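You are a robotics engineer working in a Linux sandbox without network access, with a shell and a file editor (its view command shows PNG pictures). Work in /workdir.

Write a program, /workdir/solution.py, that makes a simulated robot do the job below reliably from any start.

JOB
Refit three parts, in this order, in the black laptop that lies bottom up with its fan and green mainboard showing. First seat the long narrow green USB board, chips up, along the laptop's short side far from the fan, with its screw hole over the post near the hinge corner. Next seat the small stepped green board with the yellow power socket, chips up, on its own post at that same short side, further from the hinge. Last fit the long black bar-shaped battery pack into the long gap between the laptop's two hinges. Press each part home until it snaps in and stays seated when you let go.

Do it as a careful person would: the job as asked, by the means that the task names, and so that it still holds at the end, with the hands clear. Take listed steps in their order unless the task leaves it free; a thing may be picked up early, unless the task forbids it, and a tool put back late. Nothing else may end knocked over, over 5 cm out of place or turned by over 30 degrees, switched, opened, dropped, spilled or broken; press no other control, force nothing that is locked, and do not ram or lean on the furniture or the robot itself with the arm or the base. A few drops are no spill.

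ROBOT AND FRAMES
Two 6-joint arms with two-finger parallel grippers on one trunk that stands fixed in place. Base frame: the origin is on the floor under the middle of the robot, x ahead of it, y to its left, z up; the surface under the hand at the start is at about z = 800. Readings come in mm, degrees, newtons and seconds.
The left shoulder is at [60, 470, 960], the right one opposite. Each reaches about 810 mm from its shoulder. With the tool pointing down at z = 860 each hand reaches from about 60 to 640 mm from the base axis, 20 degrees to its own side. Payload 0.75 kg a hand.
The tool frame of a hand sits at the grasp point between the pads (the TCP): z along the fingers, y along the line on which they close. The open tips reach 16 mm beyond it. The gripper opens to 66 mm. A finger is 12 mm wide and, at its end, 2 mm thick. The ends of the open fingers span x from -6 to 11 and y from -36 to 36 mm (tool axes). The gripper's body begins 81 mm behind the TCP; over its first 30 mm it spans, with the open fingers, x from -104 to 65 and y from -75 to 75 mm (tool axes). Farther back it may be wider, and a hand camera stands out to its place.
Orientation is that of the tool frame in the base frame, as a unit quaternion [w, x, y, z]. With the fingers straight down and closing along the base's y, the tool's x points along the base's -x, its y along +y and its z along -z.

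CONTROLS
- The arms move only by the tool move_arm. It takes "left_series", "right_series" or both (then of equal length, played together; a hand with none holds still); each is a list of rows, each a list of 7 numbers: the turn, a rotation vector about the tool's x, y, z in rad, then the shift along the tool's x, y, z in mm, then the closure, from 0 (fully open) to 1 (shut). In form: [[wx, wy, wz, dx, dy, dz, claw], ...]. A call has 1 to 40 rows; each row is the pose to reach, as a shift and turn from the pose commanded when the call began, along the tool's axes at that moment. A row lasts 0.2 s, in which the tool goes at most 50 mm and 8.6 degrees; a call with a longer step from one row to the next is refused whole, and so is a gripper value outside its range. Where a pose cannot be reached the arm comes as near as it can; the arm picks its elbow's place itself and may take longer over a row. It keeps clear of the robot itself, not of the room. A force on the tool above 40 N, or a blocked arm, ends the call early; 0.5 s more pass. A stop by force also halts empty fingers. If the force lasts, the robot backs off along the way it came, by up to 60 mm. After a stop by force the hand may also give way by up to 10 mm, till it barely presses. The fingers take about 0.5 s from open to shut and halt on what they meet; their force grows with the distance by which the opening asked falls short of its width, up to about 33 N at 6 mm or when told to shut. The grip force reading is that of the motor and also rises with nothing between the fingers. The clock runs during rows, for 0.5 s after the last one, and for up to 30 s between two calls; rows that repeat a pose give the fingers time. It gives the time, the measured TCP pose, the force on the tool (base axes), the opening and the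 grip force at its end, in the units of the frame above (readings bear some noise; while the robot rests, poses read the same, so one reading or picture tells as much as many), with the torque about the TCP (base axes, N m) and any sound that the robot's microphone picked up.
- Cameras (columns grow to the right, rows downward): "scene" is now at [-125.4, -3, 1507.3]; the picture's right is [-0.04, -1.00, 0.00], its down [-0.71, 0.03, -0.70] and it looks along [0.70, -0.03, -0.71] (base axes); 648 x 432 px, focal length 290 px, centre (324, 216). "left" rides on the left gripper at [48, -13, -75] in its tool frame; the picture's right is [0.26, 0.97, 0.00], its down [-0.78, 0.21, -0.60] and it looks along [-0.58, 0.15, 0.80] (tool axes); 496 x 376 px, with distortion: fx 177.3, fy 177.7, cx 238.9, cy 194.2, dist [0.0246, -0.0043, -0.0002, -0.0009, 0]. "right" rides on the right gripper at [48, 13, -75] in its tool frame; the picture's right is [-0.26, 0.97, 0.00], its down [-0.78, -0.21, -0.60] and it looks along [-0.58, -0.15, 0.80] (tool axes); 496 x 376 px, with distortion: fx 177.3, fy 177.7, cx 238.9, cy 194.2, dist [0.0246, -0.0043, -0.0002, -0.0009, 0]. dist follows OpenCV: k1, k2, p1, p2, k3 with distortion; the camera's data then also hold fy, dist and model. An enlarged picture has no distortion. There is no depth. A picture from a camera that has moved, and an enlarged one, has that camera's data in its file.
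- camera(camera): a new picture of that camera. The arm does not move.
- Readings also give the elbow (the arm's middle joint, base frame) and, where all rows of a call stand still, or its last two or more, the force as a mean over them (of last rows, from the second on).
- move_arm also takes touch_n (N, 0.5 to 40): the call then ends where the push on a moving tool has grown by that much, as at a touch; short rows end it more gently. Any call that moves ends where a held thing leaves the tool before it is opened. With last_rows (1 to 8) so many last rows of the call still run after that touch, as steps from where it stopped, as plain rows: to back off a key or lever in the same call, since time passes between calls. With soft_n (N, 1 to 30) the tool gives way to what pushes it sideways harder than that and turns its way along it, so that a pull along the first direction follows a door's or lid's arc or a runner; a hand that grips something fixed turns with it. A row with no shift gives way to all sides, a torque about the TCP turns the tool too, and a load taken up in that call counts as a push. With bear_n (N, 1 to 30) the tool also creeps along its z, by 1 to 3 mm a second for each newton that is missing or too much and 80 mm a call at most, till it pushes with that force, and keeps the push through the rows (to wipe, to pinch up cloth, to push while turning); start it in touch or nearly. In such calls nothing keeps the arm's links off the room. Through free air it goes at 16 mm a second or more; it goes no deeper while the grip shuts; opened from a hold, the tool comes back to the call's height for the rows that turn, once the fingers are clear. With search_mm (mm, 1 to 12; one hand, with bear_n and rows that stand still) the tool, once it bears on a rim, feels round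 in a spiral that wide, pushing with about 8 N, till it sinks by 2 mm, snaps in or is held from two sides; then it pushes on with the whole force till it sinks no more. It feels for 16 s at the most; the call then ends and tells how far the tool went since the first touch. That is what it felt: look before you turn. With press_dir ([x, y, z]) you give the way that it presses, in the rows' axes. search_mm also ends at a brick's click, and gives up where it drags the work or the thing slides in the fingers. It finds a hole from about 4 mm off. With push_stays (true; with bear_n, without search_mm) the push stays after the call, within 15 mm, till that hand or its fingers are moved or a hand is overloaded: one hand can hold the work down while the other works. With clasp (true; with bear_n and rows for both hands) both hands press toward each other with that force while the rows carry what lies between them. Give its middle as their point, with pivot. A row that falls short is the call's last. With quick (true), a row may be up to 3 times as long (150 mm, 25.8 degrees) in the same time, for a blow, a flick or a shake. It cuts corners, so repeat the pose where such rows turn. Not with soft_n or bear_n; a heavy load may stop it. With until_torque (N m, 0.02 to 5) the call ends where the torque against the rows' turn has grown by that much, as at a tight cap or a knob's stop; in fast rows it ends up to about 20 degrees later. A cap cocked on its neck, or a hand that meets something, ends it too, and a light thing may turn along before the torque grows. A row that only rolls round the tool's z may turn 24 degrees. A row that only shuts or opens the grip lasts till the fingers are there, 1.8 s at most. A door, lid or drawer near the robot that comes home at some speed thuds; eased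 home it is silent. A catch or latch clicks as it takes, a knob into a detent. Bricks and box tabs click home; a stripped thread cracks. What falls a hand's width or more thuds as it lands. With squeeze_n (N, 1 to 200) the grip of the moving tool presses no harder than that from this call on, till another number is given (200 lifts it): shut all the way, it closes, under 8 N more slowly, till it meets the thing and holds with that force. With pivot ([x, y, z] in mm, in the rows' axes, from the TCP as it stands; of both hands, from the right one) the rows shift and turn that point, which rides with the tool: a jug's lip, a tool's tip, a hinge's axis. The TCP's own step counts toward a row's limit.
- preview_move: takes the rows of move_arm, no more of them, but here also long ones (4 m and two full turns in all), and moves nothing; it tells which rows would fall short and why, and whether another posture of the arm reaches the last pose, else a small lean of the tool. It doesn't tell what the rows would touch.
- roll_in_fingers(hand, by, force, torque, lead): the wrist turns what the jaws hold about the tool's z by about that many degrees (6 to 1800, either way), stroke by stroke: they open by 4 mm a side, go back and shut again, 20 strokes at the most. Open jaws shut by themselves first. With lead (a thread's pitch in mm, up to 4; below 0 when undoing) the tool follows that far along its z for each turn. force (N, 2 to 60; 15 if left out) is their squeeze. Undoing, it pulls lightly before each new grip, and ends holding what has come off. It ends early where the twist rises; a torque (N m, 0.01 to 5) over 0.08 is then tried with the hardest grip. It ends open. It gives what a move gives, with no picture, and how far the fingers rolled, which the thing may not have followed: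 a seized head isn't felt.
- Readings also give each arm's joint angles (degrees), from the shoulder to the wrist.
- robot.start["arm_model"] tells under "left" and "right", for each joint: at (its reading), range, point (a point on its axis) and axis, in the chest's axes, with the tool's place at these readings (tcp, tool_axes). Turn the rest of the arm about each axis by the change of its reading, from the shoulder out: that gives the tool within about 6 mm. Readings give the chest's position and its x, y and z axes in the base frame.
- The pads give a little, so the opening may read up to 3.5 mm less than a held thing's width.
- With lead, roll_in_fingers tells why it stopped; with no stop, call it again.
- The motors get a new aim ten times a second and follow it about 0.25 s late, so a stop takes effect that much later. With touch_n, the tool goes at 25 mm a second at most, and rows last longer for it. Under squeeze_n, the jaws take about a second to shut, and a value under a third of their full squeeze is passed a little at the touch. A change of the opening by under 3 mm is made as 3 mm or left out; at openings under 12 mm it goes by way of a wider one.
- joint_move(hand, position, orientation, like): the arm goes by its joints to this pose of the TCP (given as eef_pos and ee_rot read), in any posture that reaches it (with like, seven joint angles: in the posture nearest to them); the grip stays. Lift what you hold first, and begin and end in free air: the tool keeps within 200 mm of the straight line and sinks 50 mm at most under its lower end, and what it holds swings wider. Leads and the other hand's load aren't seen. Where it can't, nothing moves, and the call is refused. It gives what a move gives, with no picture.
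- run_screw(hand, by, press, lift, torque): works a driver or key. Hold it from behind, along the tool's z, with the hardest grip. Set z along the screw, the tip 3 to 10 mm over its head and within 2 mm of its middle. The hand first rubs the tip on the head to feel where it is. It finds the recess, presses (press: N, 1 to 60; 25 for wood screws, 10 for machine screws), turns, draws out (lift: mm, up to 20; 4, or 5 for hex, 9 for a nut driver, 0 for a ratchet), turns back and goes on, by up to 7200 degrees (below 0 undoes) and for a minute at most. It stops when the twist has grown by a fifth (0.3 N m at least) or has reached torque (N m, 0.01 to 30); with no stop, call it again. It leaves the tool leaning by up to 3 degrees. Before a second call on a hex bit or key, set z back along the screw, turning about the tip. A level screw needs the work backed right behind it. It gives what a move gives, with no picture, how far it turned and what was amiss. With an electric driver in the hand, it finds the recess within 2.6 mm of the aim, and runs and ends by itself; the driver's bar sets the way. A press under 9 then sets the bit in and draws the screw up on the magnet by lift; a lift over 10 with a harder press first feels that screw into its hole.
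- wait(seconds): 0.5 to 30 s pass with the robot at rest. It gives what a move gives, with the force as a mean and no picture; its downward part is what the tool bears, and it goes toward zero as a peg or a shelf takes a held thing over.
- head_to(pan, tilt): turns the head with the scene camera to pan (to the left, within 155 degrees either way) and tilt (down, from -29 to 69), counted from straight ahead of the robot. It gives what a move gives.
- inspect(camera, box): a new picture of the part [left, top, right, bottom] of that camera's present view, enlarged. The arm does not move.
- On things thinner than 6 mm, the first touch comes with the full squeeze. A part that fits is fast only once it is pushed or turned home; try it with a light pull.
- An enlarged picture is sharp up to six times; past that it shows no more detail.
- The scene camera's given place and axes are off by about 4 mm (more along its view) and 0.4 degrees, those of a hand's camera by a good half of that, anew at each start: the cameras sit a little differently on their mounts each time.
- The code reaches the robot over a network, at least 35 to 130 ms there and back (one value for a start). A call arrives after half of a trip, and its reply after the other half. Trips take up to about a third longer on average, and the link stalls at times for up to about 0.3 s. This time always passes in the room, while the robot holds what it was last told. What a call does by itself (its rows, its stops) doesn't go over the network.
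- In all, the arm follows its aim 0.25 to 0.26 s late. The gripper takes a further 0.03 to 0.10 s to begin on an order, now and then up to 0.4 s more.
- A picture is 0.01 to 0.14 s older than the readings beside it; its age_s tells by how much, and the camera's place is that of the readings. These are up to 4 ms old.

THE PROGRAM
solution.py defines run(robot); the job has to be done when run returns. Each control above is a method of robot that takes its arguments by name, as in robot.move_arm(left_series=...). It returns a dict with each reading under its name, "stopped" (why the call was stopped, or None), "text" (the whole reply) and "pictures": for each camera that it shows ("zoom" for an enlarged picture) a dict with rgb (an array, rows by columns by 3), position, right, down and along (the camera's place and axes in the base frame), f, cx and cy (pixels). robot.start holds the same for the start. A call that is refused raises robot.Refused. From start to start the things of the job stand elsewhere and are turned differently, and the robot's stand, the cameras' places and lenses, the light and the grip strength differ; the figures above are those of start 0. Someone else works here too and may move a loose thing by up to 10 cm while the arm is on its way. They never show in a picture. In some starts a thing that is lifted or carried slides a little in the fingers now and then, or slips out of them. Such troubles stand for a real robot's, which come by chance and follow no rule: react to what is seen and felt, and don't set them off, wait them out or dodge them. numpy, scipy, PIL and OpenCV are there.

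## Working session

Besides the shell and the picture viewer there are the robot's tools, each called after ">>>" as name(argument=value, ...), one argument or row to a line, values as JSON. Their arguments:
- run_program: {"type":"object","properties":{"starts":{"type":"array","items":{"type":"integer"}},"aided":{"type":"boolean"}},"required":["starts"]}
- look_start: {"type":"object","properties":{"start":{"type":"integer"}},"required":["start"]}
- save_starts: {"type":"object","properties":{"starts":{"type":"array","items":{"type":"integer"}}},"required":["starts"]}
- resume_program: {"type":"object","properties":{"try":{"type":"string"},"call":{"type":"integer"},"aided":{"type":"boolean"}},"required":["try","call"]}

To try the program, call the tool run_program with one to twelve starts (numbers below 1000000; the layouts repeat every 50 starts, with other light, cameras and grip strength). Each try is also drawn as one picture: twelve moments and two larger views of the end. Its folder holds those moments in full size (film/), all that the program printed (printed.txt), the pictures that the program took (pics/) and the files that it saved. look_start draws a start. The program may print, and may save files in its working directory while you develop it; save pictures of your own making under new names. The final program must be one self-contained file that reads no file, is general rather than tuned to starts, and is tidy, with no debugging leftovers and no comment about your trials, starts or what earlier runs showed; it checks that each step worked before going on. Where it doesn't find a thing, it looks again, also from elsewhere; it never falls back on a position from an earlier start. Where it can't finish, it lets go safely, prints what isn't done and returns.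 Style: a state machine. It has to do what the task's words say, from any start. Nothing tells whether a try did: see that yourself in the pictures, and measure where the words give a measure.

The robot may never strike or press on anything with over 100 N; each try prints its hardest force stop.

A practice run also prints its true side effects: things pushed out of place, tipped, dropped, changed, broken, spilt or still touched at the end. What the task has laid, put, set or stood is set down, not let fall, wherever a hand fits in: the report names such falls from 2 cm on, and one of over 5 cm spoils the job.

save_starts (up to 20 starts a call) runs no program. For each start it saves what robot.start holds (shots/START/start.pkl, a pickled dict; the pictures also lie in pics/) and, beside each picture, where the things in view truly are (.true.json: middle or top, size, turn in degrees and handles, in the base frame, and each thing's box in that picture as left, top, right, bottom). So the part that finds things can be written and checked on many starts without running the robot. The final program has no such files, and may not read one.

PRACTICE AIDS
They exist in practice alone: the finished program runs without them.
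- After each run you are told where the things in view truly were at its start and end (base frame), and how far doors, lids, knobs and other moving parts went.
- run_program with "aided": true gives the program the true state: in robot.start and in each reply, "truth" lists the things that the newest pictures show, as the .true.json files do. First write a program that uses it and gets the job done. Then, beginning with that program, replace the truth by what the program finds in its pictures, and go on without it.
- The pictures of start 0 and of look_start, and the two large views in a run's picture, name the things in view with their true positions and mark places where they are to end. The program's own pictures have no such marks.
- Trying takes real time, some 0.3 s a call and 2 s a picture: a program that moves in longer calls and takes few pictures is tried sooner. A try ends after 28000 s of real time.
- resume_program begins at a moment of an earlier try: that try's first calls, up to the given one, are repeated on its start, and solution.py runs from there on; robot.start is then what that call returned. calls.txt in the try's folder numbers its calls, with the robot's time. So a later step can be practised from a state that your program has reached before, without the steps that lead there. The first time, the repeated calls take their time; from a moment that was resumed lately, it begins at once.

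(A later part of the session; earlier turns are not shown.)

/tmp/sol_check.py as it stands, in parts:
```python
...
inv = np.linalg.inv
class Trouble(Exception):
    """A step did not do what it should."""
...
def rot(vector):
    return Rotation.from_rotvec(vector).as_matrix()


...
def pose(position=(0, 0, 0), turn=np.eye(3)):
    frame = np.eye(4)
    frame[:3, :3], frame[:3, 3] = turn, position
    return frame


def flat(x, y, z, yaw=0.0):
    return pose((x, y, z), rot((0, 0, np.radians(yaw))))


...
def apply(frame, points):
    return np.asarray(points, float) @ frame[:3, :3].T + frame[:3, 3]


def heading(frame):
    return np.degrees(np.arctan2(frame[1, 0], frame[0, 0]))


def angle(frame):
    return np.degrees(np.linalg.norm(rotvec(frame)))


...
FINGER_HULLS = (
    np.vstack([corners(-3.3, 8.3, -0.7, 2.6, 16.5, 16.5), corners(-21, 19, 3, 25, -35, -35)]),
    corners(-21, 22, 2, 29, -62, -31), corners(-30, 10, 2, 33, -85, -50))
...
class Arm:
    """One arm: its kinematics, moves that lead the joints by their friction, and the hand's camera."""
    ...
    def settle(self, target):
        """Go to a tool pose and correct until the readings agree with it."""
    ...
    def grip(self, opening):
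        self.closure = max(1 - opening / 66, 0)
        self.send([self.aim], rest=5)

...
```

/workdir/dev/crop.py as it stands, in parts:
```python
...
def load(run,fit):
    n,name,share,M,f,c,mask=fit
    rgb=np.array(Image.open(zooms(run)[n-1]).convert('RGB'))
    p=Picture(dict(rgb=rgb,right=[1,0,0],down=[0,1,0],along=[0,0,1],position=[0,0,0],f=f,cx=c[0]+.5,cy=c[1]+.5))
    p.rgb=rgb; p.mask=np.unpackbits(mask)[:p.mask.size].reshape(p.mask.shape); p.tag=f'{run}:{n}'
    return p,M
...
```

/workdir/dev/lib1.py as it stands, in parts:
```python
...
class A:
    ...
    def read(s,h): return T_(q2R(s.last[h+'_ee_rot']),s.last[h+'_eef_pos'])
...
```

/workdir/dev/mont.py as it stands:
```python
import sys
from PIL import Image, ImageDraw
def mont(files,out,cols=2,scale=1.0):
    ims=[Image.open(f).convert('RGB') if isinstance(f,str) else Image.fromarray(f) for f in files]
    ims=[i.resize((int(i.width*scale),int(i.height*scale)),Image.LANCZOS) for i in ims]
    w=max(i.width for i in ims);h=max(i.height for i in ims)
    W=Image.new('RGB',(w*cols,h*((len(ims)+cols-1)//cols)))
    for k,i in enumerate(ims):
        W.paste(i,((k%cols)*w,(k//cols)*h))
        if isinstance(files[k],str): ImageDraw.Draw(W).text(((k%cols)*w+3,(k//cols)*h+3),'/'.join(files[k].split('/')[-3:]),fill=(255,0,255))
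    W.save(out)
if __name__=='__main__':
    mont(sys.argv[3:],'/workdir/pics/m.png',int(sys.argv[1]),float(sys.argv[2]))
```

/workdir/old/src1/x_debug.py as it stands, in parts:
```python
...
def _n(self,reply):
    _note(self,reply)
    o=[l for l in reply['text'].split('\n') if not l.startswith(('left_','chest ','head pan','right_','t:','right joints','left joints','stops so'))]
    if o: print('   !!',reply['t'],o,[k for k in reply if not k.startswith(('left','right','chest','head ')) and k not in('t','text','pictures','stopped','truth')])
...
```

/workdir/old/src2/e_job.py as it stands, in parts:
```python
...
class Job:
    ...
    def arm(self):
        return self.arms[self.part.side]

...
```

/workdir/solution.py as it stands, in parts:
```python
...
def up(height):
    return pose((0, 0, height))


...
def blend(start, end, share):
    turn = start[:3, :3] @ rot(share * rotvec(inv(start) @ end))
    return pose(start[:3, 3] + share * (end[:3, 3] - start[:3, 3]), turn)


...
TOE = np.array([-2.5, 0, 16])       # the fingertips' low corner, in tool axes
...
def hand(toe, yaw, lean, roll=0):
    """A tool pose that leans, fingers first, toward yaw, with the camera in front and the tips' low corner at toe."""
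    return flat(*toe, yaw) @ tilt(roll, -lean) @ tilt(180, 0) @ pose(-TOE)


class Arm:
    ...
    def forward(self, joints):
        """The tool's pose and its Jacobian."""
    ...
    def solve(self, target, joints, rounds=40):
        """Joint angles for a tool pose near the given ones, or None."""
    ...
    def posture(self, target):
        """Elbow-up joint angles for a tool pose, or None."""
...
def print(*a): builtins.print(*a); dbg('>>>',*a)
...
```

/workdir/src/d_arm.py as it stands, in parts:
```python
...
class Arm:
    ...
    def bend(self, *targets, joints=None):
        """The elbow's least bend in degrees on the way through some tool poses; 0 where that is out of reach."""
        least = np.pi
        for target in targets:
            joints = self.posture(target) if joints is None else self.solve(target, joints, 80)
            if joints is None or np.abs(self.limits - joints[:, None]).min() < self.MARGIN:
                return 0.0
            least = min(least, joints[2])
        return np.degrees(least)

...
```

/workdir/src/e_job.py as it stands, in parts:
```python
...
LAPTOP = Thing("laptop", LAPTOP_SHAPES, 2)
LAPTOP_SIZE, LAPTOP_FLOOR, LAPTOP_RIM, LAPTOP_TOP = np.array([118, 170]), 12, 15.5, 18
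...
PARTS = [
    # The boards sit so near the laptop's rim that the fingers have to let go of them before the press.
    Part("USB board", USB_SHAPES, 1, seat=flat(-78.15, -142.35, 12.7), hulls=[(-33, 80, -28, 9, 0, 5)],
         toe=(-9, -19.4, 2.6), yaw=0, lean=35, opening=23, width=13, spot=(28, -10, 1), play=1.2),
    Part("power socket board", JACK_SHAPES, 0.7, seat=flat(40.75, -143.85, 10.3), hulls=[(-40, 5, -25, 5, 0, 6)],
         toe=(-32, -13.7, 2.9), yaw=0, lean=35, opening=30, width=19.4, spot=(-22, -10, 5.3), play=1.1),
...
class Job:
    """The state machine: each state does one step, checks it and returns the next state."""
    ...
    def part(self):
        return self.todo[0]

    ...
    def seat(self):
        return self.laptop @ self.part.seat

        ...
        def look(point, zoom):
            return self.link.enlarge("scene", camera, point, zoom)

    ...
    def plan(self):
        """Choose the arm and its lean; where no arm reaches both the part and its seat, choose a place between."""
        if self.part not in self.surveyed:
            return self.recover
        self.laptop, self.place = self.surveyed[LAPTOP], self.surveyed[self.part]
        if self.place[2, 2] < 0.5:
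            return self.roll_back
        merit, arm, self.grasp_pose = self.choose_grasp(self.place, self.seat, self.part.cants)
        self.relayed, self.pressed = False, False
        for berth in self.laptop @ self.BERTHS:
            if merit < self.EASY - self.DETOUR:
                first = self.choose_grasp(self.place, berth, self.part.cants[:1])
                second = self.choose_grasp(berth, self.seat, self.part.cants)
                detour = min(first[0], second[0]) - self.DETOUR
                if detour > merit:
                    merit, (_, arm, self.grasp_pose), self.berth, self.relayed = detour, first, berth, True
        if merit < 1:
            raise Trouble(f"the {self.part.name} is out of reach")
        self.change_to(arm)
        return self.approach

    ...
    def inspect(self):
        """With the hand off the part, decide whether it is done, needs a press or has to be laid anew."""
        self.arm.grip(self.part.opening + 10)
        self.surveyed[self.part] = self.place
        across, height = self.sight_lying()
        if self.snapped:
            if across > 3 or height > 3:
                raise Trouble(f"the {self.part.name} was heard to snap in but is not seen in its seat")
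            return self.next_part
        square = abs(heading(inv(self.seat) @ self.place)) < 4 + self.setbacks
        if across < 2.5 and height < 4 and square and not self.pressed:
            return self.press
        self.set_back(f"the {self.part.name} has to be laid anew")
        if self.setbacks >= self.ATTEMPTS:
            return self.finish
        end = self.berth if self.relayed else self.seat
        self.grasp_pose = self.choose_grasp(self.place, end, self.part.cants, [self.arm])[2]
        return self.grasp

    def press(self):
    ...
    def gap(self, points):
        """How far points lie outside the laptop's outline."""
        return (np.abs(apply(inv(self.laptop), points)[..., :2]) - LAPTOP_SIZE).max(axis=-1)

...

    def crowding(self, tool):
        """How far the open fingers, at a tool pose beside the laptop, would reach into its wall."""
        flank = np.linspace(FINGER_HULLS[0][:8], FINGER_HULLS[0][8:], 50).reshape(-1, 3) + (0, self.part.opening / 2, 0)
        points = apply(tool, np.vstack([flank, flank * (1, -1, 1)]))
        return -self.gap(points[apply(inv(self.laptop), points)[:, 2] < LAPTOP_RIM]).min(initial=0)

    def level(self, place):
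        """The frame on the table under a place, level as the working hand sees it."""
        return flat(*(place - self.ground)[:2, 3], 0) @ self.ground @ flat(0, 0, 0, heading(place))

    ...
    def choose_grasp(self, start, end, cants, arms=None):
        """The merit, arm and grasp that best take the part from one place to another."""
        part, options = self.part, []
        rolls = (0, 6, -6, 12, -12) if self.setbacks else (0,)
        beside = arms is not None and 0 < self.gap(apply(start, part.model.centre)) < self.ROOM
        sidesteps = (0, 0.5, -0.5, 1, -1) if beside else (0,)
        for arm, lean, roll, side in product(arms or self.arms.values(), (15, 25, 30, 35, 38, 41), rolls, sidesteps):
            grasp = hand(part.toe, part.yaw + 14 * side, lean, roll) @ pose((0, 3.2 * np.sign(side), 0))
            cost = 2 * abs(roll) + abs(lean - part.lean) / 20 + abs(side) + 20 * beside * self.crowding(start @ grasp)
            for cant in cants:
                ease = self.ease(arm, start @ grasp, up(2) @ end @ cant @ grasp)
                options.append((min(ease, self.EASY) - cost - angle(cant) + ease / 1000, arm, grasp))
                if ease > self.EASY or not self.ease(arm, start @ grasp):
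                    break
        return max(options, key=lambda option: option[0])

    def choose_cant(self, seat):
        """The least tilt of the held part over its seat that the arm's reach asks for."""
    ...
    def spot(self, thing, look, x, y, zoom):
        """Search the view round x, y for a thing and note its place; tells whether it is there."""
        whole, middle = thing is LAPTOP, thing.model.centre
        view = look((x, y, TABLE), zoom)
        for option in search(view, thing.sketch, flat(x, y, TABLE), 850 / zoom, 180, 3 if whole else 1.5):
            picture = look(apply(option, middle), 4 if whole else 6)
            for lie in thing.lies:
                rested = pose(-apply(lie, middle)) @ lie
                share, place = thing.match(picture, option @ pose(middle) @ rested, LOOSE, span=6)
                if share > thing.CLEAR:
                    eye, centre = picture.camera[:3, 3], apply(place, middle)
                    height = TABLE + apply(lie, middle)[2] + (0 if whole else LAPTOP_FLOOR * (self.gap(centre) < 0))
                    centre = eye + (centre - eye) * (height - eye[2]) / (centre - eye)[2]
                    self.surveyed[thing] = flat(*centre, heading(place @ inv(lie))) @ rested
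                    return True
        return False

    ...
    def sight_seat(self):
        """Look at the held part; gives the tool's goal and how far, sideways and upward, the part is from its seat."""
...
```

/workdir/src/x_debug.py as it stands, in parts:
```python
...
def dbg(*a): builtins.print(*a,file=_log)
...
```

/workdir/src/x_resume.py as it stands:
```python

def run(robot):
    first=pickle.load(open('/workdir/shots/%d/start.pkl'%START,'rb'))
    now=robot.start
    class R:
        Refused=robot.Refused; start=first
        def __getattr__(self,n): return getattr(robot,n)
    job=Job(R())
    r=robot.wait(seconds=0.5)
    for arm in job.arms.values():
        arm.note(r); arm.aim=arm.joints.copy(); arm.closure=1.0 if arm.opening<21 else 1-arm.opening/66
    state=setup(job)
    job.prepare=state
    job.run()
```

```bash
cd /workdir; ./lg 048 0 | cut -c1-130 | head -70
```

```text
== survey 0 jack
spot laptop 2 [497.39 76.43 800 0 0 -1.41] 0.94
spot jack 4 [582.34 -112.11 800 0 0 -22.91] 0.83
== plan 151.4 jack
plan right lean 35 False [60, 78]
== approach 151.4 jack
 search jack 5 0.38>0.87 4 off [-5.36 -0.77 -1.69 -0.03 1.01 0.79] 0.1s
== inspect 164.0 jack
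 search laptop 6 0.34>0.96 4 off [-6.86 0.4 2.62 0.9 0.98 0.52] 0.1s
 search jack 7 0.42>0.88 4 off [-0.03 0.27 -0.11 -0.01 0.08 0.06] 0.0s
7 s 0.88*4 0.96*4 [46.4 -35.3 -10.2] [-0.6 -0 -21.2] toe [-25.7 -12.9 61] F [-3.73 -5.08 -0.34] 40.0
>>> the jack has to be laid anew
grasp_pose [14 -13 12] bend 67
== grasp 166.2 jack
8 g 0.88 [5.4 3.8 58.9] [-17.1 22.7 8.2] F [-7.89 -8.63 -1.25] 29.9
9 g 0.91 [-1 -1.2 13.8] [-0.5 -0.2 -0.4] F [-4.52 -3.98 -2.38] 29.9
10 g 0.92 [0.4 0.4 8.4] [-0.2 -0.3 -0.1] F [3.67 2.39 -0.92] 29.9
11 g 0.91 [0.6 1 7.3] [-0.1 -0.2 -0.1] F [2.77 2.04 5.13] 29.9
12 g 0.92 [-0.4 -0.7 2.8] [-0.3 -0.4 -0.2] F [10.96 8.17 0.88] 29.9
13 g 0.91 [0.6 1.2 1.5] [0.1 -0.1 0.1] F [-12.21 -8.95 4.84] 30.1
14 g 0.90 [0.4 0 3.1] [-0.3 -0.5 0] F [-15.38 -11.73 -1.01] 29.9
15 g 0.91 [1 1.2 1.5] [0.1 -0 0] F [1.48 0.8 -0.03] 29.9
16 g 0.92 [0.3 -0.5 1.4] [-0.3 -0.3 -0] F [-9.95 -7.48 -2.72] 29.9
17 g 0.91 [0.8 1.4 1.4] [0 -0.2 -0] F [-11.81 -8.15 3.17] 29.9
18 g 0.91 [-0.2 0.3 1.6] [-0.2 -0.7 -0] F [-12.41 -8.7 -1.58] 29.9
19 g 0.91 [-0.1 0.4 1.3] [-0.1 -0.9 -0] F [-18.64 -12.64 5.25] 30.1
 !! 194.8 move_arm ['stopped in row 1 (right hand): the force on the tool passed its limit at 40 N (the readings are from after th
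>>> grasp: the right arm was stopped: stopped in row 1 (right hand): the force on the tool passed its limit at 40 N (the readings 
== recover 194.8 jack
== survey 207.2 jack
spot laptop 21 [498.2 76.72 800 0 0 -1.13] 0.94
spot jack 23 [586.69 -102.85 800 0 0 -13.55] 0.82
== plan 208.4 jack
plan right lean 35 False [65, 77]
== approach 208.4 jack
 search jack 24 0.39>0.86 4 off [-5.86 0.48 -1.24 -0.32 0.55 0.57] 0.1s
== inspect 222.2 jack
 search laptop 25 0.32>0.95 4 off [-6.99 0.8 2.58 0.81 0.88 0.43] 0.1s
26 s 0.85 0.95*4 [49.1 -29.8 -8.5] [-1 1.2 -12.1] toe [-28.2 -14.2 58.1] F [-6.41 -7.64 -1.32] 40.5
>>> the jack has to be laid anew
grasp_pose [14 -13 12] bend 63
== grasp 224.4 jack
27 g 0.87 [3.5 3.1 57.6] [-16.8 22.9 8.2] F [-0.65 0.46 0.44] 30.6
28 g 0.92 [-2.3 -0.2 13.5] [-0.6 -0.7 0.3] F [-8.1 -5.3 -3.68] 30.6
29 g 0.91 [1 0.3 11.3] [-0.4 -1 -0.3] F [8.27 4.99 4.98] 30.4
30 g 0.92 [1.1 0.6 11.2] [-0.1 0.3 -0.2] F [10.99 5.08 11.78] 29.9
>>> grasp: the hand has come down on something
== recover 249.0 jack
== survey 259.9 jack
spot laptop 32 [497.3 77.9 800 0 0 -1.12] 0.94
spot jack 34 [585.57 -101.48 800 0 0 -13.4] 0.81
== plan 261.3 jack
plan right lean 35 False [65, 77]
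== approach 261.3 jack
 search jack 35 0.38>0.85 4 off [-4.56 -0.49 -1.14 -0.35 0.55 0.41] 0.1s
== inspect 275.0 jack
 search laptop 36 0.33>0.96 4 off [-6.1 -0.28 2.8 0.83 0.92 0.48] 0.1s
37 s 0.85 0.96*4 [49 -29.8 -8.4] [-1 1.3 -12.1] toe [-29.5 -13.8 56.8] F [4.84 5.6 0.68] 40.5
>>> the jack has to be laid anew
grasp_pose [14 -13 12] bend 63
== grasp 277.0 jack
38 g 0.85 [2.1 2.7 56.3] [-17.2 22.8 7.9] F [-8.78 -10.11 -1.43] 30.6
39 g 0.92 [-2.9 0 13.7] [-1.1 -1.4 0.3] F [7.77 6.17 -2.66] 30.6
40 g 0.91 [0.8 1.4 11.3] [0.4 0.5 0.1] F [-4.7 -3.55 8.39] 30.8
41 g 0.92 [0.7 1.5 11.2] [0.2 -0.2 0.1] F [-9.64 -6.8 10.52] 30.8
42 g 0.92 [0.7 1.2 11.1] [0.4 -0.2 0.3] F [0.2 0.46 14.87] 31.1
>>> grasp: the hand has come down on something
== recover 306.4 jack
== survey 317.5 jack
spot laptop 44 [497.93 77.36 800 0 0 -1.11] 0.94
```

```bash
cd /workdir; python3 - <<'E'
p='src/e_job.py'; s=open(p).read()
i=s.index("    def crowding(self"); j=s.index("    def level(self")
s=s[:i]+'''    def crowding(self, tool):
        """How far the open fingers, at a tool pose beside the laptop, would reach into its wall or the table."""
        finger = np.linspace(*np.split(FINGER_HULLS[0], 2), 50).reshape(-1, 3) + (0, self.part.opening / 2, 0)
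        points = apply(tool, np.vstack([finger, finger * (1, -1, 1)]))
        heights = apply(inv(self.laptop), points)[:, 2]
        return -min(self.gap(points[heights < LAPTOP_RIM]).min(initial=0), 3 * heights.min())

'''+s[j:]
open(p,'w').write(s)
E
cat > src/x_wall.py <<'E'
PARTS[:]=PARTS[1:2]
_land=Job.land; _n=[]
DROPS=[(5,-33,10,0),(-8,-24,14,0),(10,-14,14,0)]
def land(self):
    if len(_n)>=len(DROPS): return _land(self)
    o=DROPS[len(_n)]; _n.append(1); self.setbacks=0
    self.cant=None; self.sight_seat()
    dbg('DROP',o)
    self.arm.settle(self.seat@flat(*o)@inv(self.held))
    self.arm.grip(self.part.opening); self.arm.grip(0)
    raise Trouble('dropped')
Job.land=land
Job.ATTEMPTS=5
E
./mk src/x_debug.py src/x_wall.py
```

```text
(no output)
```

>>> run_program(
  starts=[0,8],
)

```text
start 0: the program ran to its end; ended at 213 s after 161 calls; force stops 0; side effects: none; picture: runs/049_start0/film.png
truly, at the start (base frame, mm): opened laptop middle [495.0, 77.0, 814.0], turned -91.0 degrees; usb board middle [460.0, -199.0, 803.0], turned -90.0 degrees; laptop battery pack middle [333.0, 100.0, 809.0], turned -90.0 degrees; power jack board middle [578.0, -192.0, 803.0], turned -90.0 degrees; cooling fan middle [464.0, 189.0, 814.0], turned to -0.0 degrees (shut 0.0, open 360.0); laptop lid middle [504.0, 77.0, 803.0], turned to -0.0 degrees (shut 0.0, open 135.0); wireless card middle [662.0, -348.0, 801.0], turned -78.0 degrees; clock battery middle [550.0, 240.0, 819.0], turned -91.0 degrees
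truly, at the end (base frame, mm): opened laptop middle [495.0, 77.0, 814.0], turned -91.0 degrees; usb board middle [460.0, -199.0, 803.0], turned -90.0 degrees; clock battery middle [550.0, 240.0, 819.0], turned -91.0 degrees; cooling fan middle [464.0, 189.0, 814.0], turned to -0.0 degrees (shut 0.0, open 360.0); power jack board middle [485.0, -111.0, 803.0], turned 54.0 degrees; wireless card middle [662.0, -348.0, 801.0], turned -78.0 degrees; nylon spudger middle [607.0, 619.0, 802.0], turned -89.0 degrees; laptop battery pack middle [333.0, 100.0, 809.0], turned -90.0 degrees; grey aerial lead middle [498.0, -25.0, 811.0]; black aerial lead middle [493.0, -22.0, 811.0]; laptop lid middle [504.0, 77.0, 803.0], turned to -0.0 degrees (shut 0.0, open 135.0); dust brush middle [635.0, 625.0, 808.0], turned -86.0 degrees; red tester screwdriver middle [800.0, -438.0, 811.0], turned -123.0 degrees; old laptop middle [831.0, 479.0, 823.0], turned -85.0 degrees
truly, parts that move: cooling fan turns from 0 (shut) to 360 (open) degrees: -0 at the start, -0 to -0 on the way, -0 at the end; laptop lid turns from 0 (shut) to 135 (open) degrees: -0 at the start, -0 to -0 on the way, -0 at the end; right top drawer slides from 0 (shut) to 340 (open) mm: 0 at the start, 0 to 0 on the way, 0 at the end
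land: dropped
the power socket board has to be laid anew
land: dropped
the power socket board has to be laid anew
carry: the way is out of reach
lay_down: the way is out of reach
lay_down: the way is out of reach
lay_down: the way is out of reach
lay_down: the way is out of reach
Not done: power socket board

start 8: the program ran to its end; ended at 396 s after 256 calls; force stops 0; side effects: jack board tipped; picture: runs/049_start8/film.png
truly, at the start (base frame, mm): opened laptop middle [574.0, 79.0, 814.0], turned -80.0 degrees; usb board middle [510.0, -199.0, 803.0], turned -90.0 degrees; laptop battery pack middle [383.0, 100.0, 809.0], turned -90.0 degrees; nylon spudger middle [657.0, 619.0, 802.0], turned -89.0 degrees; dust brush middle [685.0, 625.0, 808.0], turned -86.0 degrees; left top drawer middle [520.0, 601.0, 635.0], slid to 0.0 (shut 0.0, open 360.0); power jack board middle [628.0, -192.0, 803.0], turned -90.0 degrees; microfibre cloth middle [699.0, 822.0, 803.0], its own corners [[621.0, 898.0, 803.0], [624.0, 750.0, 803.0], [772.0, 749.0, 803.0], [769.0, 897.0, 803.0]], 100% lying open; laptop lid middle [582.0, 80.0, 803.0], turned to -0.0 degrees (shut 0.0, open 135.0)
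truly, at the end (base frame, mm): opened laptop middle [574.0, 79.0, 814.0], turned -80.0 degrees; usb board middle [510.0, -199.0, 803.0], turned -90.0 degrees; clock battery middle [597.0, 249.0, 819.0], turned -80.0 degrees; cooling fan middle [523.0, 183.0, 814.0], turned to -0.0 degrees (shut 0.0, open 360.0); laptop battery pack middle [383.0, 100.0, 809.0], turned -90.0 degrees; wireless card middle [712.0, -348.0, 801.0], turned -78.0 degrees; power jack board middle [634.0, -88.0, 812.0], turned -84.0 degrees; laptop lid middle [582.0, 80.0, 803.0], turned to -0.0 degrees (shut 0.0, open 135.0); nylon spudger middle [657.0, 619.0, 802.0], turned -89.0 degrees; black aerial lead middle [591.0, -19.0, 811.0]; grey aerial lead middle [597.0, -20.0, 811.0]; dust brush middle [685.0, 625.0, 808.0], turned -86.0 degrees; black aerial plug middle [590.0, 35.0, 811.0], turned -56.0 degrees; grey aerial plug middle [598.0, 33.0, 811.0], turned -49.0 degrees
truly, parts that move: left top drawer slides from 0 (shut) to 360 (open) mm: 0 at the start, 0 to 0 on the way, 0 at the end; laptop lid turns from 0 (shut) to 135 (open) degrees: -0 at the start, -0 to -0 on the way, -0 at the end; cooling fan turns from 0 (shut) to 360 (open) degrees: -0 at the start, -0 to -0 on the way, -0 at the end; right top drawer slides from 0 (shut) to 340 (open) mm: 0 at the start, 0 to 0 on the way, 0 at the end; middle top drawer slides from 0 (shut) to 340 (open) mm: 0 at the start, 0 to 0 on the way, 0 at the end
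land: dropped
the power socket board has to be laid anew
land: dropped
approach: the power socket board is not where it was
seek: the power socket board is not in sight
seek: the power socket board is not in sight
seek: the power socket board is not in sight
Not done: power socket board
```

```bash
cd /workdir; for s in 0 8; do ./lg 049 $s DROP | sed 's/ F \[[^]]*\]//' | grep -v -E "^(cant| search lap|spot lap)" | cut -c1-110 | head -52; echo; done; python3 dev/mont.py 2 1 runs/049_start8/v0{2,3}*.jpg >/dev/null; ls runs/049_start8/*.jpg | tr '\n' ' ' | sed 's/runs.049_start8.//g'
```

```text
DROP (5, -33, 10, 0)
>>> land: dropped
== recover 57.1 jack
== survey 70.6 jack
spot jack 23 [558.2 -111.83 800 0 0 -3.83] 0.86
== plan 71.8 jack
plan right lean 35 False [82, 77]
== approach 71.8 jack
 search jack 24 0.43>0.89 4 off [-4.32 -0.29 -0.5 0.36 0.01 -0.01] 0.1s
== inspect 85.9 jack
26 s 0.91 0.90*4 [24.3 -44.1 -9.1] [-0.9 0.7 -2.6] toe [-26 -12.6 55.8] 40.2
>>> the jack has to be laid anew
grasp_pose [-0 -35 -0] bend 82
== grasp 88.0 jack
27 g 0.89 [6.9 0.7 54.1] [-0.3 1 0] 30.1
28 g 0.87 [0.3 0.5 16] [0.7 0.3 -0.1] 30.1
29 g 0.87 [-0.6 0 8] [0.4 -0.2 0.1] 30.1
30 g 0.88 [0.8 0.1 5] [0.4 0.1 -0.2] 30.1
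31 g 0.88 [0.4 0.8 4] [0.6 0.2 0.3] 30.1
32 g 0.89 [-0.8 0.3 0.5] [0.3 -0.2 -0.4] 30.1
33 g 0.86 [-0.9 -0.1 -0.6] [0.1 0.4 -0] 19.3
== carry 107.9 jack
34 s 0.84 0.94 [-0.9 2.8 21.6] [-0.1 0.1 0.1] toe [-32.8 -13.8 2.3] 19.3
DROP (-8, -24, 14, 0)
>>> land: dropped
== recover 122.9 jack
== survey 137.2 jack
 search jack 38 0.58>0.76 14 off [-0.91 5.22 6.43 4.16 -22.03 18.01] 0.2s
spot jack 38 [529.59 -82.32 800 0 0 43.82] 0.76*14
== plan 138.3 jack
plan right lean 41 False [98, 81]
== approach 138.3 jack
 search jack 39 0.14>0.89 13 off [-7.23 7.33 20.48 1.79 -28.81 6.95] 0.4s
== inspect 153.8 jack
 search jack 41 0.15>0.89 4 off [0.6 -0.28 1.16 -0.17 -1.76 -0.34] 0.0s
41 s 0.89*4 0.96 [0.4 -22.7 -0.8] [13.4 -27.7 51.2] toe [-4.4 -18 43] 40.5
>>> the jack has to be laid anew
grasp_pose [2 -15 14] bend 100
== grasp 156.3 jack
42 g 0.88 [26.7 -1.1 40.3] [-7.7 -4.8 18.3] 30.6
 search jack 43 0.23>0.80 4 off [-1.56 -2.88 -0.07 -0.53 0.16 -0.37] 0.1s
43 g 0.80*4 [9.1 2.5 14.2] [0.3 0.5 -0.3] 30.6
44 g 0.82 [4.6 -0.2 6.3] [0.9 0.1 -0] 30.6
45 g 0.82 [3.8 -0.9 5.6] [0.7 -0.5 0.2] 30.6
46 g 0.76*10 [2.5 0.9 4.9] [1.1 -0.9 0.1] 30.6
47 g 0.79 [1.8 0.7 4.8] [0.8 -1.2 0.2] 30.6
48 g 0.81 [0.4 -0.9 1.8] [0.3 -1.3 0.2] 30.6
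49 g 0.80 [-0.8 -0.4 -0.7] [0.6 -1.1 0.6] 30.6
 search jack 50 0.29>0.92 4 off [-2.06 4.56 -0.57 -7.27 -3.43 12.06] 0.0s
50 g 0.92*4 [-2.9 3.1 -1.3] [5.7 -2.6 14.4] 19.6
== carry 182.5 jack
>>> carry: the way is out of reach

DROP (5, -33, 10, 0)
>>> land: dropped
== recover 50.7 jack
== survey 65.2 jack
spot jack 20 [659.19 -94.92 800 0 0 9.75] 0.90
== plan 66.4 jack
plan right lean 38 False [59, 52]
== approach 66.4 jack
 search jack 21 0.14>0.73 10 off [-6.89 -4.88 -7.2 -2.19 1.45 1.62] 0.2s
== inspect 82.0 jack
23 s 0.72*10 0.91*10 [4.6 -35.3 -8.1] [-0.5 0.7 -0.3] toe [-28.6 -13.2 58.3] 39.6
>>> the jack has to be laid anew
grasp_pose [2 -35 7] bend 56
== grasp 84.4 jack
24 g 0.70*10 [3.1 3.6 55.1] [-0.5 5 9.8] 29.6
 search jack 25 0.20>0.72 10 off [-0.23 4.62 -1.71 1.42 0.35 0.64] 0.1s
25 g 0.72*10 [-0.4 -5.8 19.3] [-1.3 0.4 -0.4] 29.6
26 g 0.74*10 [-0.5 -1.9 8.6] [-0 -0.1 0.3] 29.6
27 g 0.73*10 [-0.5 -0.9 8.8] [0.2 -0.1 0.2] 29.6
28 g 0.72*10 [-0.9 -1.1 3] [0.2 -0.3 -0.3] 29.6
29 g 0.73*10 [-1.5 -0.8 -2] [-0.5 -0.3 0.5] 29.6
30 g 0.75*10 [0.3 1.4 0.4] [-0 0.2 -0.1] 29.6
 search jack 31 0.65>0.82 4 off [1.18 -0.14 -0.39 -10.93 -1.29 3.56] 0.0s
31 g 0.82*4 [-0.6 2.8 -0.3] [6.9 0.6 9.1] 19.8
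== carry 107.0 jack
32 s 0.77*10 0.89*4 [-0.3 -6.3 23.6] [-1 -0.2 -0.6] toe [-32.4 -14 2.9] 19.8
DROP (-8, -24, 14, 0)
>>> land: dropped
== recover 122.6 jack
== survey 137.5 jack
 search jack 36 0.25>0.31 50 off [-4.26 0.3 5.87 8.68 1.54 1.38] 0.6s
 search jack 37 0.27>0.30 50 off [2.02 -8.54 9.55 2.71 -2.6 3.14] 0.5s
 search jack 38 0.28>0.32 50 off [-3.67 -0.23 -4.2 -2.12 12.22 2.45] 0.5s
spot jack 38 None 0.32*50
 search jack 40 0.22>0.29 50 off [7.63 1.48 2.17 3.76 -19.24 4.79] 0.5s
 search jack 41 0.27>0.33 50 off [-0.07 -9.81 11.28 -0.04 -2.93 6.2] 0.6s
 search jack 42 0.33>0.37 50 off [-3.71 0.02 -3 10.52 8.2 -1.86] 0.6s
spot jack 42 None 0.37*50
 search jack 44 0.31>0.42 50 off [-3.86 0.57 -6.7 4.09 3.59 -0.03] 0.5s
 search jack 45 0.32>0.35 50 off [1.04 -2.26 -2.76 -11.79 -0.01 -2.73] 0.6s
 search jack 46 0.21>0.30 50 off [5.71 -2.23 -10.22 12.94 0.36 -2.95] 0.6s
spot jack 46 None 0.30*50
== seek 138.7 jack
 search jack 48 0.24>0.76 24 off [-4.09 4.2 11.27 37.06 4.99 6.65] 0.3s
spot jack 48 [657.06 -88.49 800 0 0 7.76] 0.76*24
== plan 156.6 jack
plan right lean 38 False [57, 52]
== approach 156.6 jack
 search jack 49 0.30>0.53 50 off [-1.74 -2.99 6.81 -26.23 -9.71 -3.86] 1.2s
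>>> approach: the jack is not where it was
== recover 165.2 jack
== survey 175.6 jack

v004.jpg v006.jpg v007.jpg v008.jpg v009.jpg v010.jpg v011.jpg v012.jpg v013.jpg v014.jpg v015.jpg v016.jpg v018.jpg v020.jpg v021.jpg v022.jpg v023.jpg v024.jpg v025.jpg v026.jpg v027.jpg v028.jpg v029.jpg v030.jpg v031.jpg v032.jpg v034.jpg v036.jpg v037.jpg v038.jpg v040.jpg v041.jpg v042.jpg v044.jpg v045.jpg v046.jpg v048.jpg v049.jpg v051.jpg v053.jpg v054.jpg v055.jpg v057.jpg v058.jpg v059.jpg v061.jpg v062.jpg v063.jpg v065.jpg v066.jpg v067.jpg v069.jpg v070.jpg v071.jpg v073.jpg v074.jpg v075.jpg v077.jpg v078.jpg v079.jpg v081.jpg v083.jpg v084.jpg v085.jpg v087.jpg v088.jpg v089.jpg v091.jpg v092.jpg v093.jpg v095.jpg v096.jpg v097.jpg v099.jpg v100.jpg v101.jpg v103.jpg v104.jpg v105.jpg v107.jpg v108.jpg v109.jpg v111.jpg v113.jpg v114.jpg v115.jpg v117.jpg v118.jpg v119.jpg v121.jpg v122.jpg v123.jpg v125.jpg v126.jpg v127.jpg v129.jpg v130.jpg v131.jpg v133.jpg v134.jpg v135.jpg v137.jpg v138.jpg v139.jpg 
```

```bash
cd /workdir; ./lg 049 0 "== carry 182" | cut -c1-140 | head -20; grep -n "18[0-9]\.[0-9] s\|17[6-9]\.[0-9] s" runs/049_start0/calls.txt | cut -d: -f2 | tr '\n' ';'; python3 dev/mont.py 3 0.9 runs/049_start0/v041.jpg runs/049_start0/v050.jpg runs/049_start8/v049.jpg
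```

```text
== carry 182.5 jack
cant [-8 0] bend 56 now [32 35 99 74 16 80]
>>> carry: the way is out of reach
== recover 184.7 jack
== lay_down 186.5 jack
>>> lay_down: the way is out of reach
== recover 187.7 jack
== lay_down 189.4 jack
>>> lay_down: the way is out of reach
== recover 190.6 jack
== lay_down 192.4 jack
>>> lay_down: the way is out of reach
== recover 193.6 jack
== lay_down 195.4 jack
>>> lay_down: the way is out of reach
== recover 196.6 jack
== finish 210.3 jack
>>> Not done: jack
end 212.6
136 176.5 s move_arm;137 176.6 s inspect;138 177.9 s move_arm;139 178.0 s inspect;140 179.2 s move_arm;141 179.3 s inspect;142 180.5 s move_arm;143 180.6 s inspect;144 182.5 s move_arm;145 182.6 s inspect;146 184.7 s move_arm;147 186.5 s move_arm;148 187.7 s move_arm;149 189.4 s move_arm;
```

View /workdir/pics/m.png

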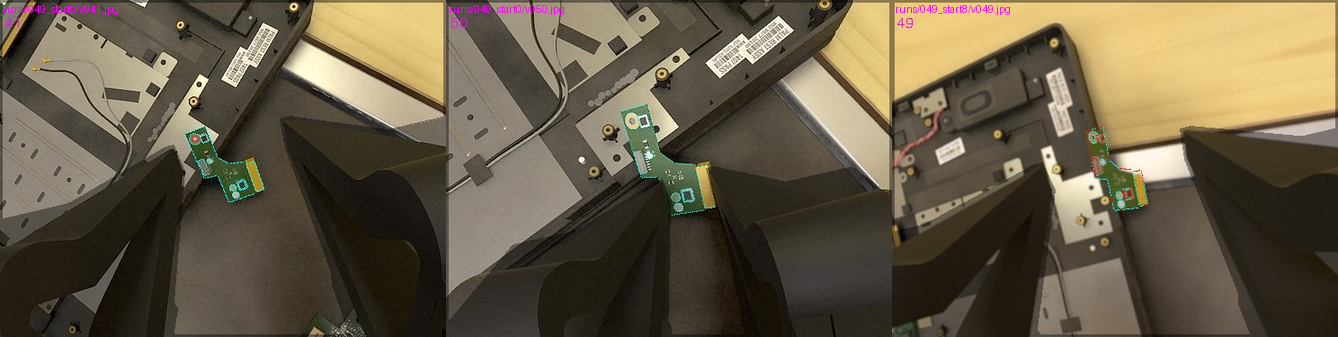

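```bash
cd /workdir; ./mk; cat > /tmp/t2.py <<'E'
import sys,pickle,json; sys.path.insert(0,'/workdir')
from solution import *
np.set_printoptions(suppress=True,precision=1,linewidth=150)
class R:
    start=pickle.load(open('/workdir/shots/0/start.pkl','rb'))
j=Job(R()); a=j.arms['right']
print(np.degrees(a.limits).T)
q=np.radians([32,35,99,74,16,80]); T=up(20)@a.forward(q)[0]; q=a.solve(T,q)
lap=flat(497,77,800,-1.2); part=PARTS[1]
G=up(22)@lap@part.seat@hand((-35,-11,1.6),14,15,5)
for G in (G,up(22)@lap@part.seat@hand((-32,-13,3),0,35,0)):
    g=a.posture(G); print(np.degrees(q),np.degrees(g))
    print(np.array([apply(a.forward(x)[0],TOE) for x in np.linspace(q,g,9)]).T)
    x=q
    for s in np.linspace(0,1,14):
        x=a.solve(blend(T,G,s),x)
        if x is None: print('none'); break
        print(np.degrees(x),end='; ')
E
python3 /tmp/t2.py
```

```text
[[-175. -104.    2. -175. -105. -175.]
 [ 175.   70.  178.  175.  126.  175.]]
[32.  32.5 98.8 65.4 16.9 89. ] [  42.8   43.3   65.3   -3.9   56.  -147.6]
[[ 516.3  509.4  501.6  493.9  487.8  484.3  484.9  490.   499.5]
 [-118.8  -96.6  -79.3  -67.   -60.1  -58.5  -61.7  -68.6  -77.9]
 [ 825.7  829.4  831.2  831.1  829.8  828.   827.   828.5  833.9]]
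[32.  32.5 98.8 65.4 16.9 89. ]; [ 33.3  32.4  97.7  53.   15.9 105.8]; [ 34.5  32.4  96.3  39.5  16.  123.8]; [ 35.7  32.6  94.6  27.   17.4 140.6]; [ 36.8  33.   92.7  17.   19.6 154.9]; [ 37.8  33.5  90.6   9.7  22.6 166.4]; none
[32.  32.5 98.8 65.4 16.9 89. ] [  50.8   40.4   76.7  -38.5   46.5 -105. ]
[[ 516.3  499.9  485.1  473.8  467.6  467.5  474.   486.3  502.5]
 [-118.8  -99.2  -85.8  -78.4  -75.9  -76.9  -79.5  -81.3  -80. ]
 [ 825.7  821.2  815.3  809.1  804.1  802.3  805.7  816.1  835.3]]
[32.  32.5 98.8 65.4 16.9 89. ]; [33.7 32.  99.2 60.  13.2 99.5]; [ 35.5  31.8  99.2  48.1  10.  116.5]; [ 37.2  31.7  98.8  25.3   8.  144.5]; none
```

```bash
cd /workdir; python3 - <<'E'
p='src/e_job.py'; s=open(p).read()
def rep(a,b,n=1):
    global s
    assert s.count(a)==n,(a,s.count(a)); s=s.replace(a,b)
rep('''                    self.surveyed[thing] = flat(*centre, heading(place @ inv(lie))) @ rested
''','''                    level = flat(*centre, heading(place @ inv(lie))) @ rested
                    leaning = angle(inv(level) @ place) > 15
                    self.surveyed[thing] = pose(centre, place[:3, :3]) @ pose(-middle) if leaning else level
''')
rep("        if self.place[2, 2] < 0.5:\n","        if self.part.firm and self.place[2, 2] < 0.5:\n")
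rep('''                options.append((min(ease, self.EASY) - cost - angle(cant) + ease / 1000, arm, grasp))
''','''                if ease:
                    options.append((min(ease, self.EASY) - cost - angle(cant) + ease / 1000, arm, grasp))
''')
rep('''        return max(options, key=lambda option: option[0])

    def choose_cant''','''        return max(options, key=lambda option: option[0], default=(-99, None, None))

    def choose_cant''')
rep('''        if merit < 1:
            raise Trouble(f"the {self.part.name} is out of reach")
''','''        if arm is None:
            raise Trouble(f"the {self.part.name} is out of reach")
''')
rep('''        self.grasp_pose = self.choose_grasp(self.place, end, self.part.cants, [self.arm])[2]
        return self.grasp
''','''        _, arm, self.grasp_pose = self.choose_grasp(self.place, end, self.part.cants, [self.arm])
        return self.grasp if arm else self.recover
''')
open(p,'w').write(s)
p='src/d_arm.py'; s=open(p).read()
rep("            if joints is None or np.abs(self.limits","            if joints is None or joints[4] < 0 or np.abs(self.limits")
open(p,'w').write(s)
E
sed -n '/def plan/,/return self.approach/p' src/e_job.py;  awk 'length>120{print FILENAME": "FNR}' src/[a-e]_*.py; ./lg 049 8 | head -4; grep -E " 13[0-9]\.[0-9] s" runs/049_start8/calls.txt | tr '\n' ';'
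```

```text
    def plan(self):
        """Choose the arm and its lean; where no arm reaches both the part and its seat, choose a place between."""
        if self.part not in self.surveyed:
            return self.recover
        self.laptop, self.place = self.surveyed[LAPTOP], self.surveyed[self.part]
        if self.part.firm and self.place[2, 2] < 0.5:
            return self.roll_back
        merit, arm, self.grasp_pose = self.choose_grasp(self.place, self.seat, self.part.cants)
        self.relayed, self.pressed = False, False
        for berth in self.laptop @ self.BERTHS:
            if merit < self.EASY - self.DETOUR:
                first = self.choose_grasp(self.place, berth, self.part.cants[:1])
                second = self.choose_grasp(berth, self.seat, self.part.cants)
                detour = min(first[0], second[0]) - self.DETOUR
                if detour > merit:
                    merit, (_, arm, self.grasp_pose), self.berth, self.relayed = detour, first, berth, True
        if arm is None:
            raise Trouble(f"the {self.part.name} is out of reach")
        self.change_to(arm)
        return self.approach
== prepare 0 jack
cal left True 0.92 [3.47 -1.52 0.09 0.01 0.01 0]
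cal right True 0.93 [0.11 -0.5 0.39 0.06 -0.01 -0.09]
== survey 7.7 jack
91 137.5 s move_arm;92 138.7 s head_to;93 138.8 s camera;94 138.9 s inspect;
```

```bash
cd /workdir; cat > src/x_mk.sh <<'E'
#!/bin/bash
# x_mk.sh RUN START firstpart lastpart : builds a resume test that begins with a survey
cd /workdir
L=$(grep -m1 "cal left" runs/$1_start$2/log.txt | sed 's/.*\[//' | awk '{print -$1","(-$2)","(-$3)}'); R=$(grep -m1 "cal right" runs/$1_start$2/log.txt | sed 's/.*\[//' | awk '{print -$1","(-$2)","(-$3)}')
cat > /tmp/rs.py <<X
START=$2
def setup(job):
    job.todo=PARTS[$3:$4]
    for side,o in (('left',($L)),('right',($R))): job.arms[side].eye=pose(o)@job.arms[side].eye
    return job.survey
Job.ATTEMPTS=5
X
./mk src/x_debug.py src/x_resume.py /tmp/rs.py "${@:5}"
E
chmod +x src/x_mk.sh; src/x_mk.sh 049 8 1 2; cat /tmp/rs.py
```

```text
START=8
def setup(job):
    job.todo=PARTS[1:2]
    for side,o in (('left',(-3.47,1.52,-0.09)),('right',(-0.11,0.5,-0.39))): job.arms[side].eye=pose(o)@job.arms[side].eye
    return job.survey
Job.ATTEMPTS=5
```

>>> resume_program(
  try="049_start8",
  call=91,
)

```text
start 8: the program ran to its end; ended at 439 s after 193 calls; force stops 0; side effects: jack board tipped; picture: runs/050_start8/film.png
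truly, at the start (base frame, mm): opened laptop middle [574.0, 79.0, 814.0], turned -80.0 degrees; usb board middle [510.0, -199.0, 803.0], turned -90.0 degrees; laptop battery pack middle [383.0, 100.0, 809.0], turned -90.0 degrees; nylon spudger middle [657.0, 619.0, 802.0], turned -89.0 degrees; dust brush middle [685.0, 625.0, 808.0], turned -86.0 degrees; left top drawer middle [520.0, 601.0, 635.0], slid to 0.0 (shut 0.0, open 360.0); power jack board middle [628.0, -192.0, 803.0], turned -90.0 degrees; microfibre cloth middle [699.0, 822.0, 803.0], its own corners [[621.0, 898.0, 803.0], [624.0, 750.0, 803.0], [772.0, 749.0, 803.0], [769.0, 897.0, 803.0]], 100% lying open; laptop lid middle [582.0, 80.0, 803.0], turned to -0.0 degrees (shut 0.0, open 135.0)
truly, at the end (base frame, mm): opened laptop middle [574.0, 79.0, 814.0], turned -80.0 degrees; usb board middle [510.0, -199.0, 803.0], turned -90.0 degrees; clock battery middle [597.0, 249.0, 819.0], turned -80.0 degrees; cooling fan middle [523.0, 183.0, 814.0], turned to -0.0 degrees (shut 0.0, open 360.0); laptop battery pack middle [383.0, 100.0, 809.0], turned -90.0 degrees; wireless card middle [712.0, -348.0, 801.0], turned -78.0 degrees; power jack board middle [634.0, -88.0, 812.0], turned -84.0 degrees; laptop lid middle [582.0, 80.0, 803.0], turned to -0.0 degrees (shut 0.0, open 135.0); nylon spudger middle [657.0, 619.0, 802.0], turned -89.0 degrees; black aerial lead middle [591.0, -19.0, 811.0]; grey aerial lead middle [597.0, -20.0, 811.0]; dust brush middle [685.0, 625.0, 808.0], turned -86.0 degrees; black aerial plug middle [590.0, 35.0, 811.0], turned -56.0 degrees; grey aerial plug middle [598.0, 33.0, 811.0], turned -49.0 degrees
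truly, parts that move: left top drawer slides from 0 (shut) to 360 (open) mm: 0 at the start, 0 to 0 on the way, 0 at the end; laptop lid turns from 0 (shut) to 135 (open) degrees: -0 at the start, -0 to -0 on the way, -0 at the end; cooling fan turns from 0 (shut) to 360 (open) degrees: -0 at the start, -0 to -0 on the way, -0 at the end; right top drawer slides from 0 (shut) to 340 (open) mm: 0 at the start, 0 to 0 on the way, 0 at the end
plan: the power socket board is out of reach
seek: the power socket board is not in sight
seek: the power socket board is not in sight
seek: the power socket board is not in sight
seek: the power socket board is not in sight
Not done: power socket board
```

```bash
cd /workdir; ./lg 050 8 | sed 's/ F \[[^]]*\]//' | grep -v -E "^(cant| search lap|spot lap| search jack [0-9]* 0...>0.[234])" | cut -c1-110 | head -70
```

```text
== survey 0 jack
 search jack 4 0.25>0.77 41 off [-8.14 4.38 14.14 40.74 3.19 13.38] 0.5s
spot jack 4 [672.13 -82.82 806.89 40.78 0.14 5.17] 0.77*41
== plan 139.9 jack
>>> plan: the jack is out of reach
== recover 139.9 jack
== survey 148.0 jack
spot jack 10 None 0.30*50
spot jack 14 None 0.37*50
spot jack 18 None 0.34*50
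== seek 149.3 jack
spot jack 22 None 0.28*50
 search jack 24 0.51>0.56 50 off [-0.01 -2.8 -0.66 -22.61 -4.29 0.19] 0.6s
spot jack 26 None 0.31*50
spot jack 30 None 0.26*50
spot jack 34 None 0.34*50
>>> seek: the jack is not in sight
== recover 209.6 jack
== survey 219.6 jack
spot jack 40 None 0.30*50
spot jack 44 None 0.35*50
spot jack 48 None 0.34*50
== seek 221.0 jack
 search jack 50 0.63>0.67 50 off [0.27 0.83 0.42 1.13 -3.29 0.29] 0.5s
spot jack 52 None 0.27*50
 search jack 54 0.52>0.55 50 off [0.27 -1.76 -0.82 -23.7 -4.02 0.34] 0.5s
spot jack 56 None 0.24*50
spot jack 60 None 0.21*50
spot jack 64 None 0.37*50
>>> seek: the jack is not in sight
== recover 281.6 jack
== survey 291.7 jack
spot jack 70 None 0.32*50
spot jack 74 None 0.37*50
spot jack 78 None 0.30*50
== seek 292.9 jack
 search jack 80 0.64>0.64 50 off [0.05 0.38 -0.34 -2.75 -1.09 0.83] 0.5s
 search jack 82 0.16>0.19 50 off [4.39 3.62 -1.34 -0.93 0.45 4.5] 0.5s
spot jack 82 None 0.19*50
 search jack 84 0.52>0.57 50 off [0.69 -2.55 -0.7 -22.93 -3.74 0.23] 0.5s
spot jack 86 None 0.23*50
spot jack 90 None 0.22*50
spot jack 94 None 0.35*50
>>> seek: the jack is not in sight
== recover 354.1 jack
== survey 364.3 jack
spot jack 100 None 0.31*50
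spot jack 104 None 0.29*50
spot jack 108 None 0.32*50
== seek 365.6 jack
 search jack 110 0.63>0.67 50 off [0.35 -0.34 0.75 0.83 -4.66 -0.18] 0.6s
spot jack 112 None 0.21*50
 search jack 114 0.51>0.57 50 off [1.46 -2.04 -0.86 -22.95 -3.25 0.39] 0.5s
spot jack 116 None 0.33*50
spot jack 120 None 0.24*50
spot jack 124 None 0.29*50
>>> seek: the jack is not in sight
== recover 426.5 jack
== finish 436.6 jack
>>> Not done: jack
```

```bash
cd /workdir; ls runs/044_start0/pics | sed -n 17,28p | tr '\n' ' '; python3 dev/mont.py 2 1 $(ls runs/044_start0/pics/*.png | grep -E "09[24]_")
```

```text
010_zoom.json 010_zoom.png 011_zoom.json 011_zoom.png 016_zoom.json 016_zoom.png 019_zoom.json 019_zoom.png 025_zoom.json 025_zoom.png 027_zoom.json 027_zoom.png 
```

```bash
cd /workdir; python3 dev/mont.py 2 1 $(ls runs/044_start0/pics/*.png | sed -n '23,24p'); ls runs/044_start0/pics/*.png | sed -n '22,26p'
```

```text
runs/044_start0/pics/065_zoom.png
runs/044_start0/pics/073_zoom.png
runs/044_start0/pics/075_zoom.png
runs/044_start0/pics/092_zoom.png
runs/044_start0/pics/109_zoom.png
```

View /workdir/pics/m.png

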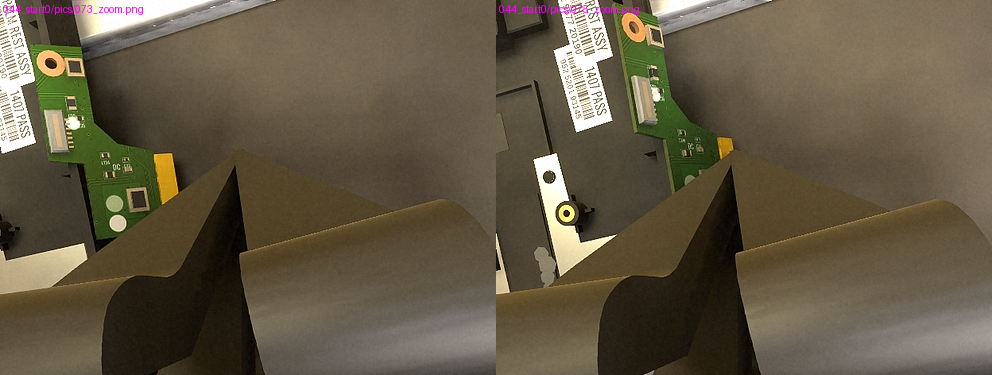

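```bash
cd /workdir; ls runs/044_start0/pics/0[89]*.png; python3 dev/mont.py 2 1 runs/044_start0/pics/092_zoom.png $(ls runs/044_start0/pics/08*.png | tail -1)
```

```text
runs/044_start0/pics/092_zoom.pngls: cannot access 'runs/044_start0/pics/08*.png': No such file or directory
```

View /workdir/pics/m.png

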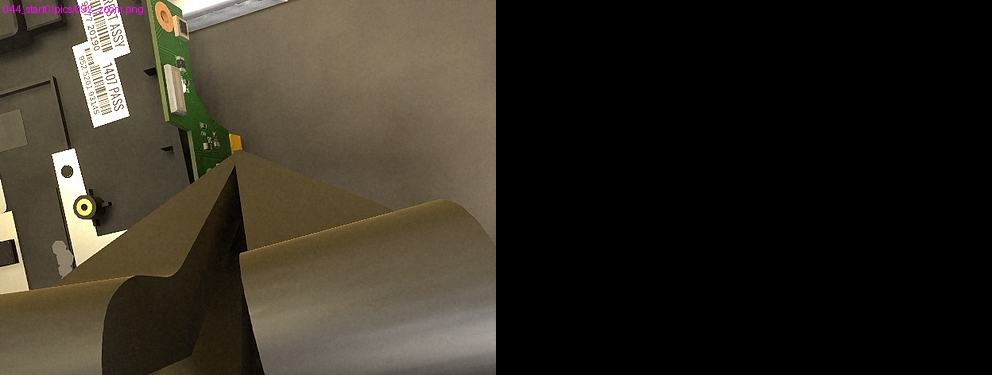

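```bash
cd /workdir; cat > /tmp/s0c.py <<'E'
START=0
def setup(job):
    job.todo=PARTS[1:2]; arm=job.arm; part=job.part
    job.arms['left'].eye=pose((.67,-2.31,-2.87))@job.arms['left'].eye; arm.eye=pose((2.28,-.28,-3.39))@arm.eye
    job.surveyed[LAPTOP]=flat(497.4,77.7,800,-1.24)
    job.laptop=job.surveyed[LAPTOP]@pose((-5.3,0,2.2),rot(np.radians([.89,.74,.08])))
    job.place=flat(597.8,-181.2,800)@pose((-4.2,.24,.3),rot(np.radians([.5,-.35,-.3])))
    job.ground=job.place@flat(-40,-13,0,-heading(job.place)); job.berth=job.place
    job.grasp_pose=hand(part.toe,0,35); job.held=inv(job.grasp_pose); job.span=19.6
    snap=lambda: cv2.imwrite('t%03d.png'%(NPIC[0]+1),arm.look(apply(arm.pose,TOE),2).rgb[...,::-1])
    snap(); dbg('toe',apply(inv(job.laptop)@arm.pose,TOE))
    arm.settle(pose((4,0,-.7))@arm.pose); snap(); dbg('toe',apply(inv(job.laptop)@arm.pose,TOE))
    for o in (18,12,6): arm.grip(o)
    arm.grip(0); snap(); dbg('opening',arm.opening)
    _g=Arm.grip
    def grip(self,o):
        if o==24 and self.opening<10: snap(); _g(self,o); snap()
        else: _g(self,o)
    Arm.grip=grip
    return job.recover if arm.opening>2 else None
Job.ATTEMPTS=3
E
./mk src/x_debug.py src/x_resume.py /tmp/s0c.py
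```

```text
(no output)
```

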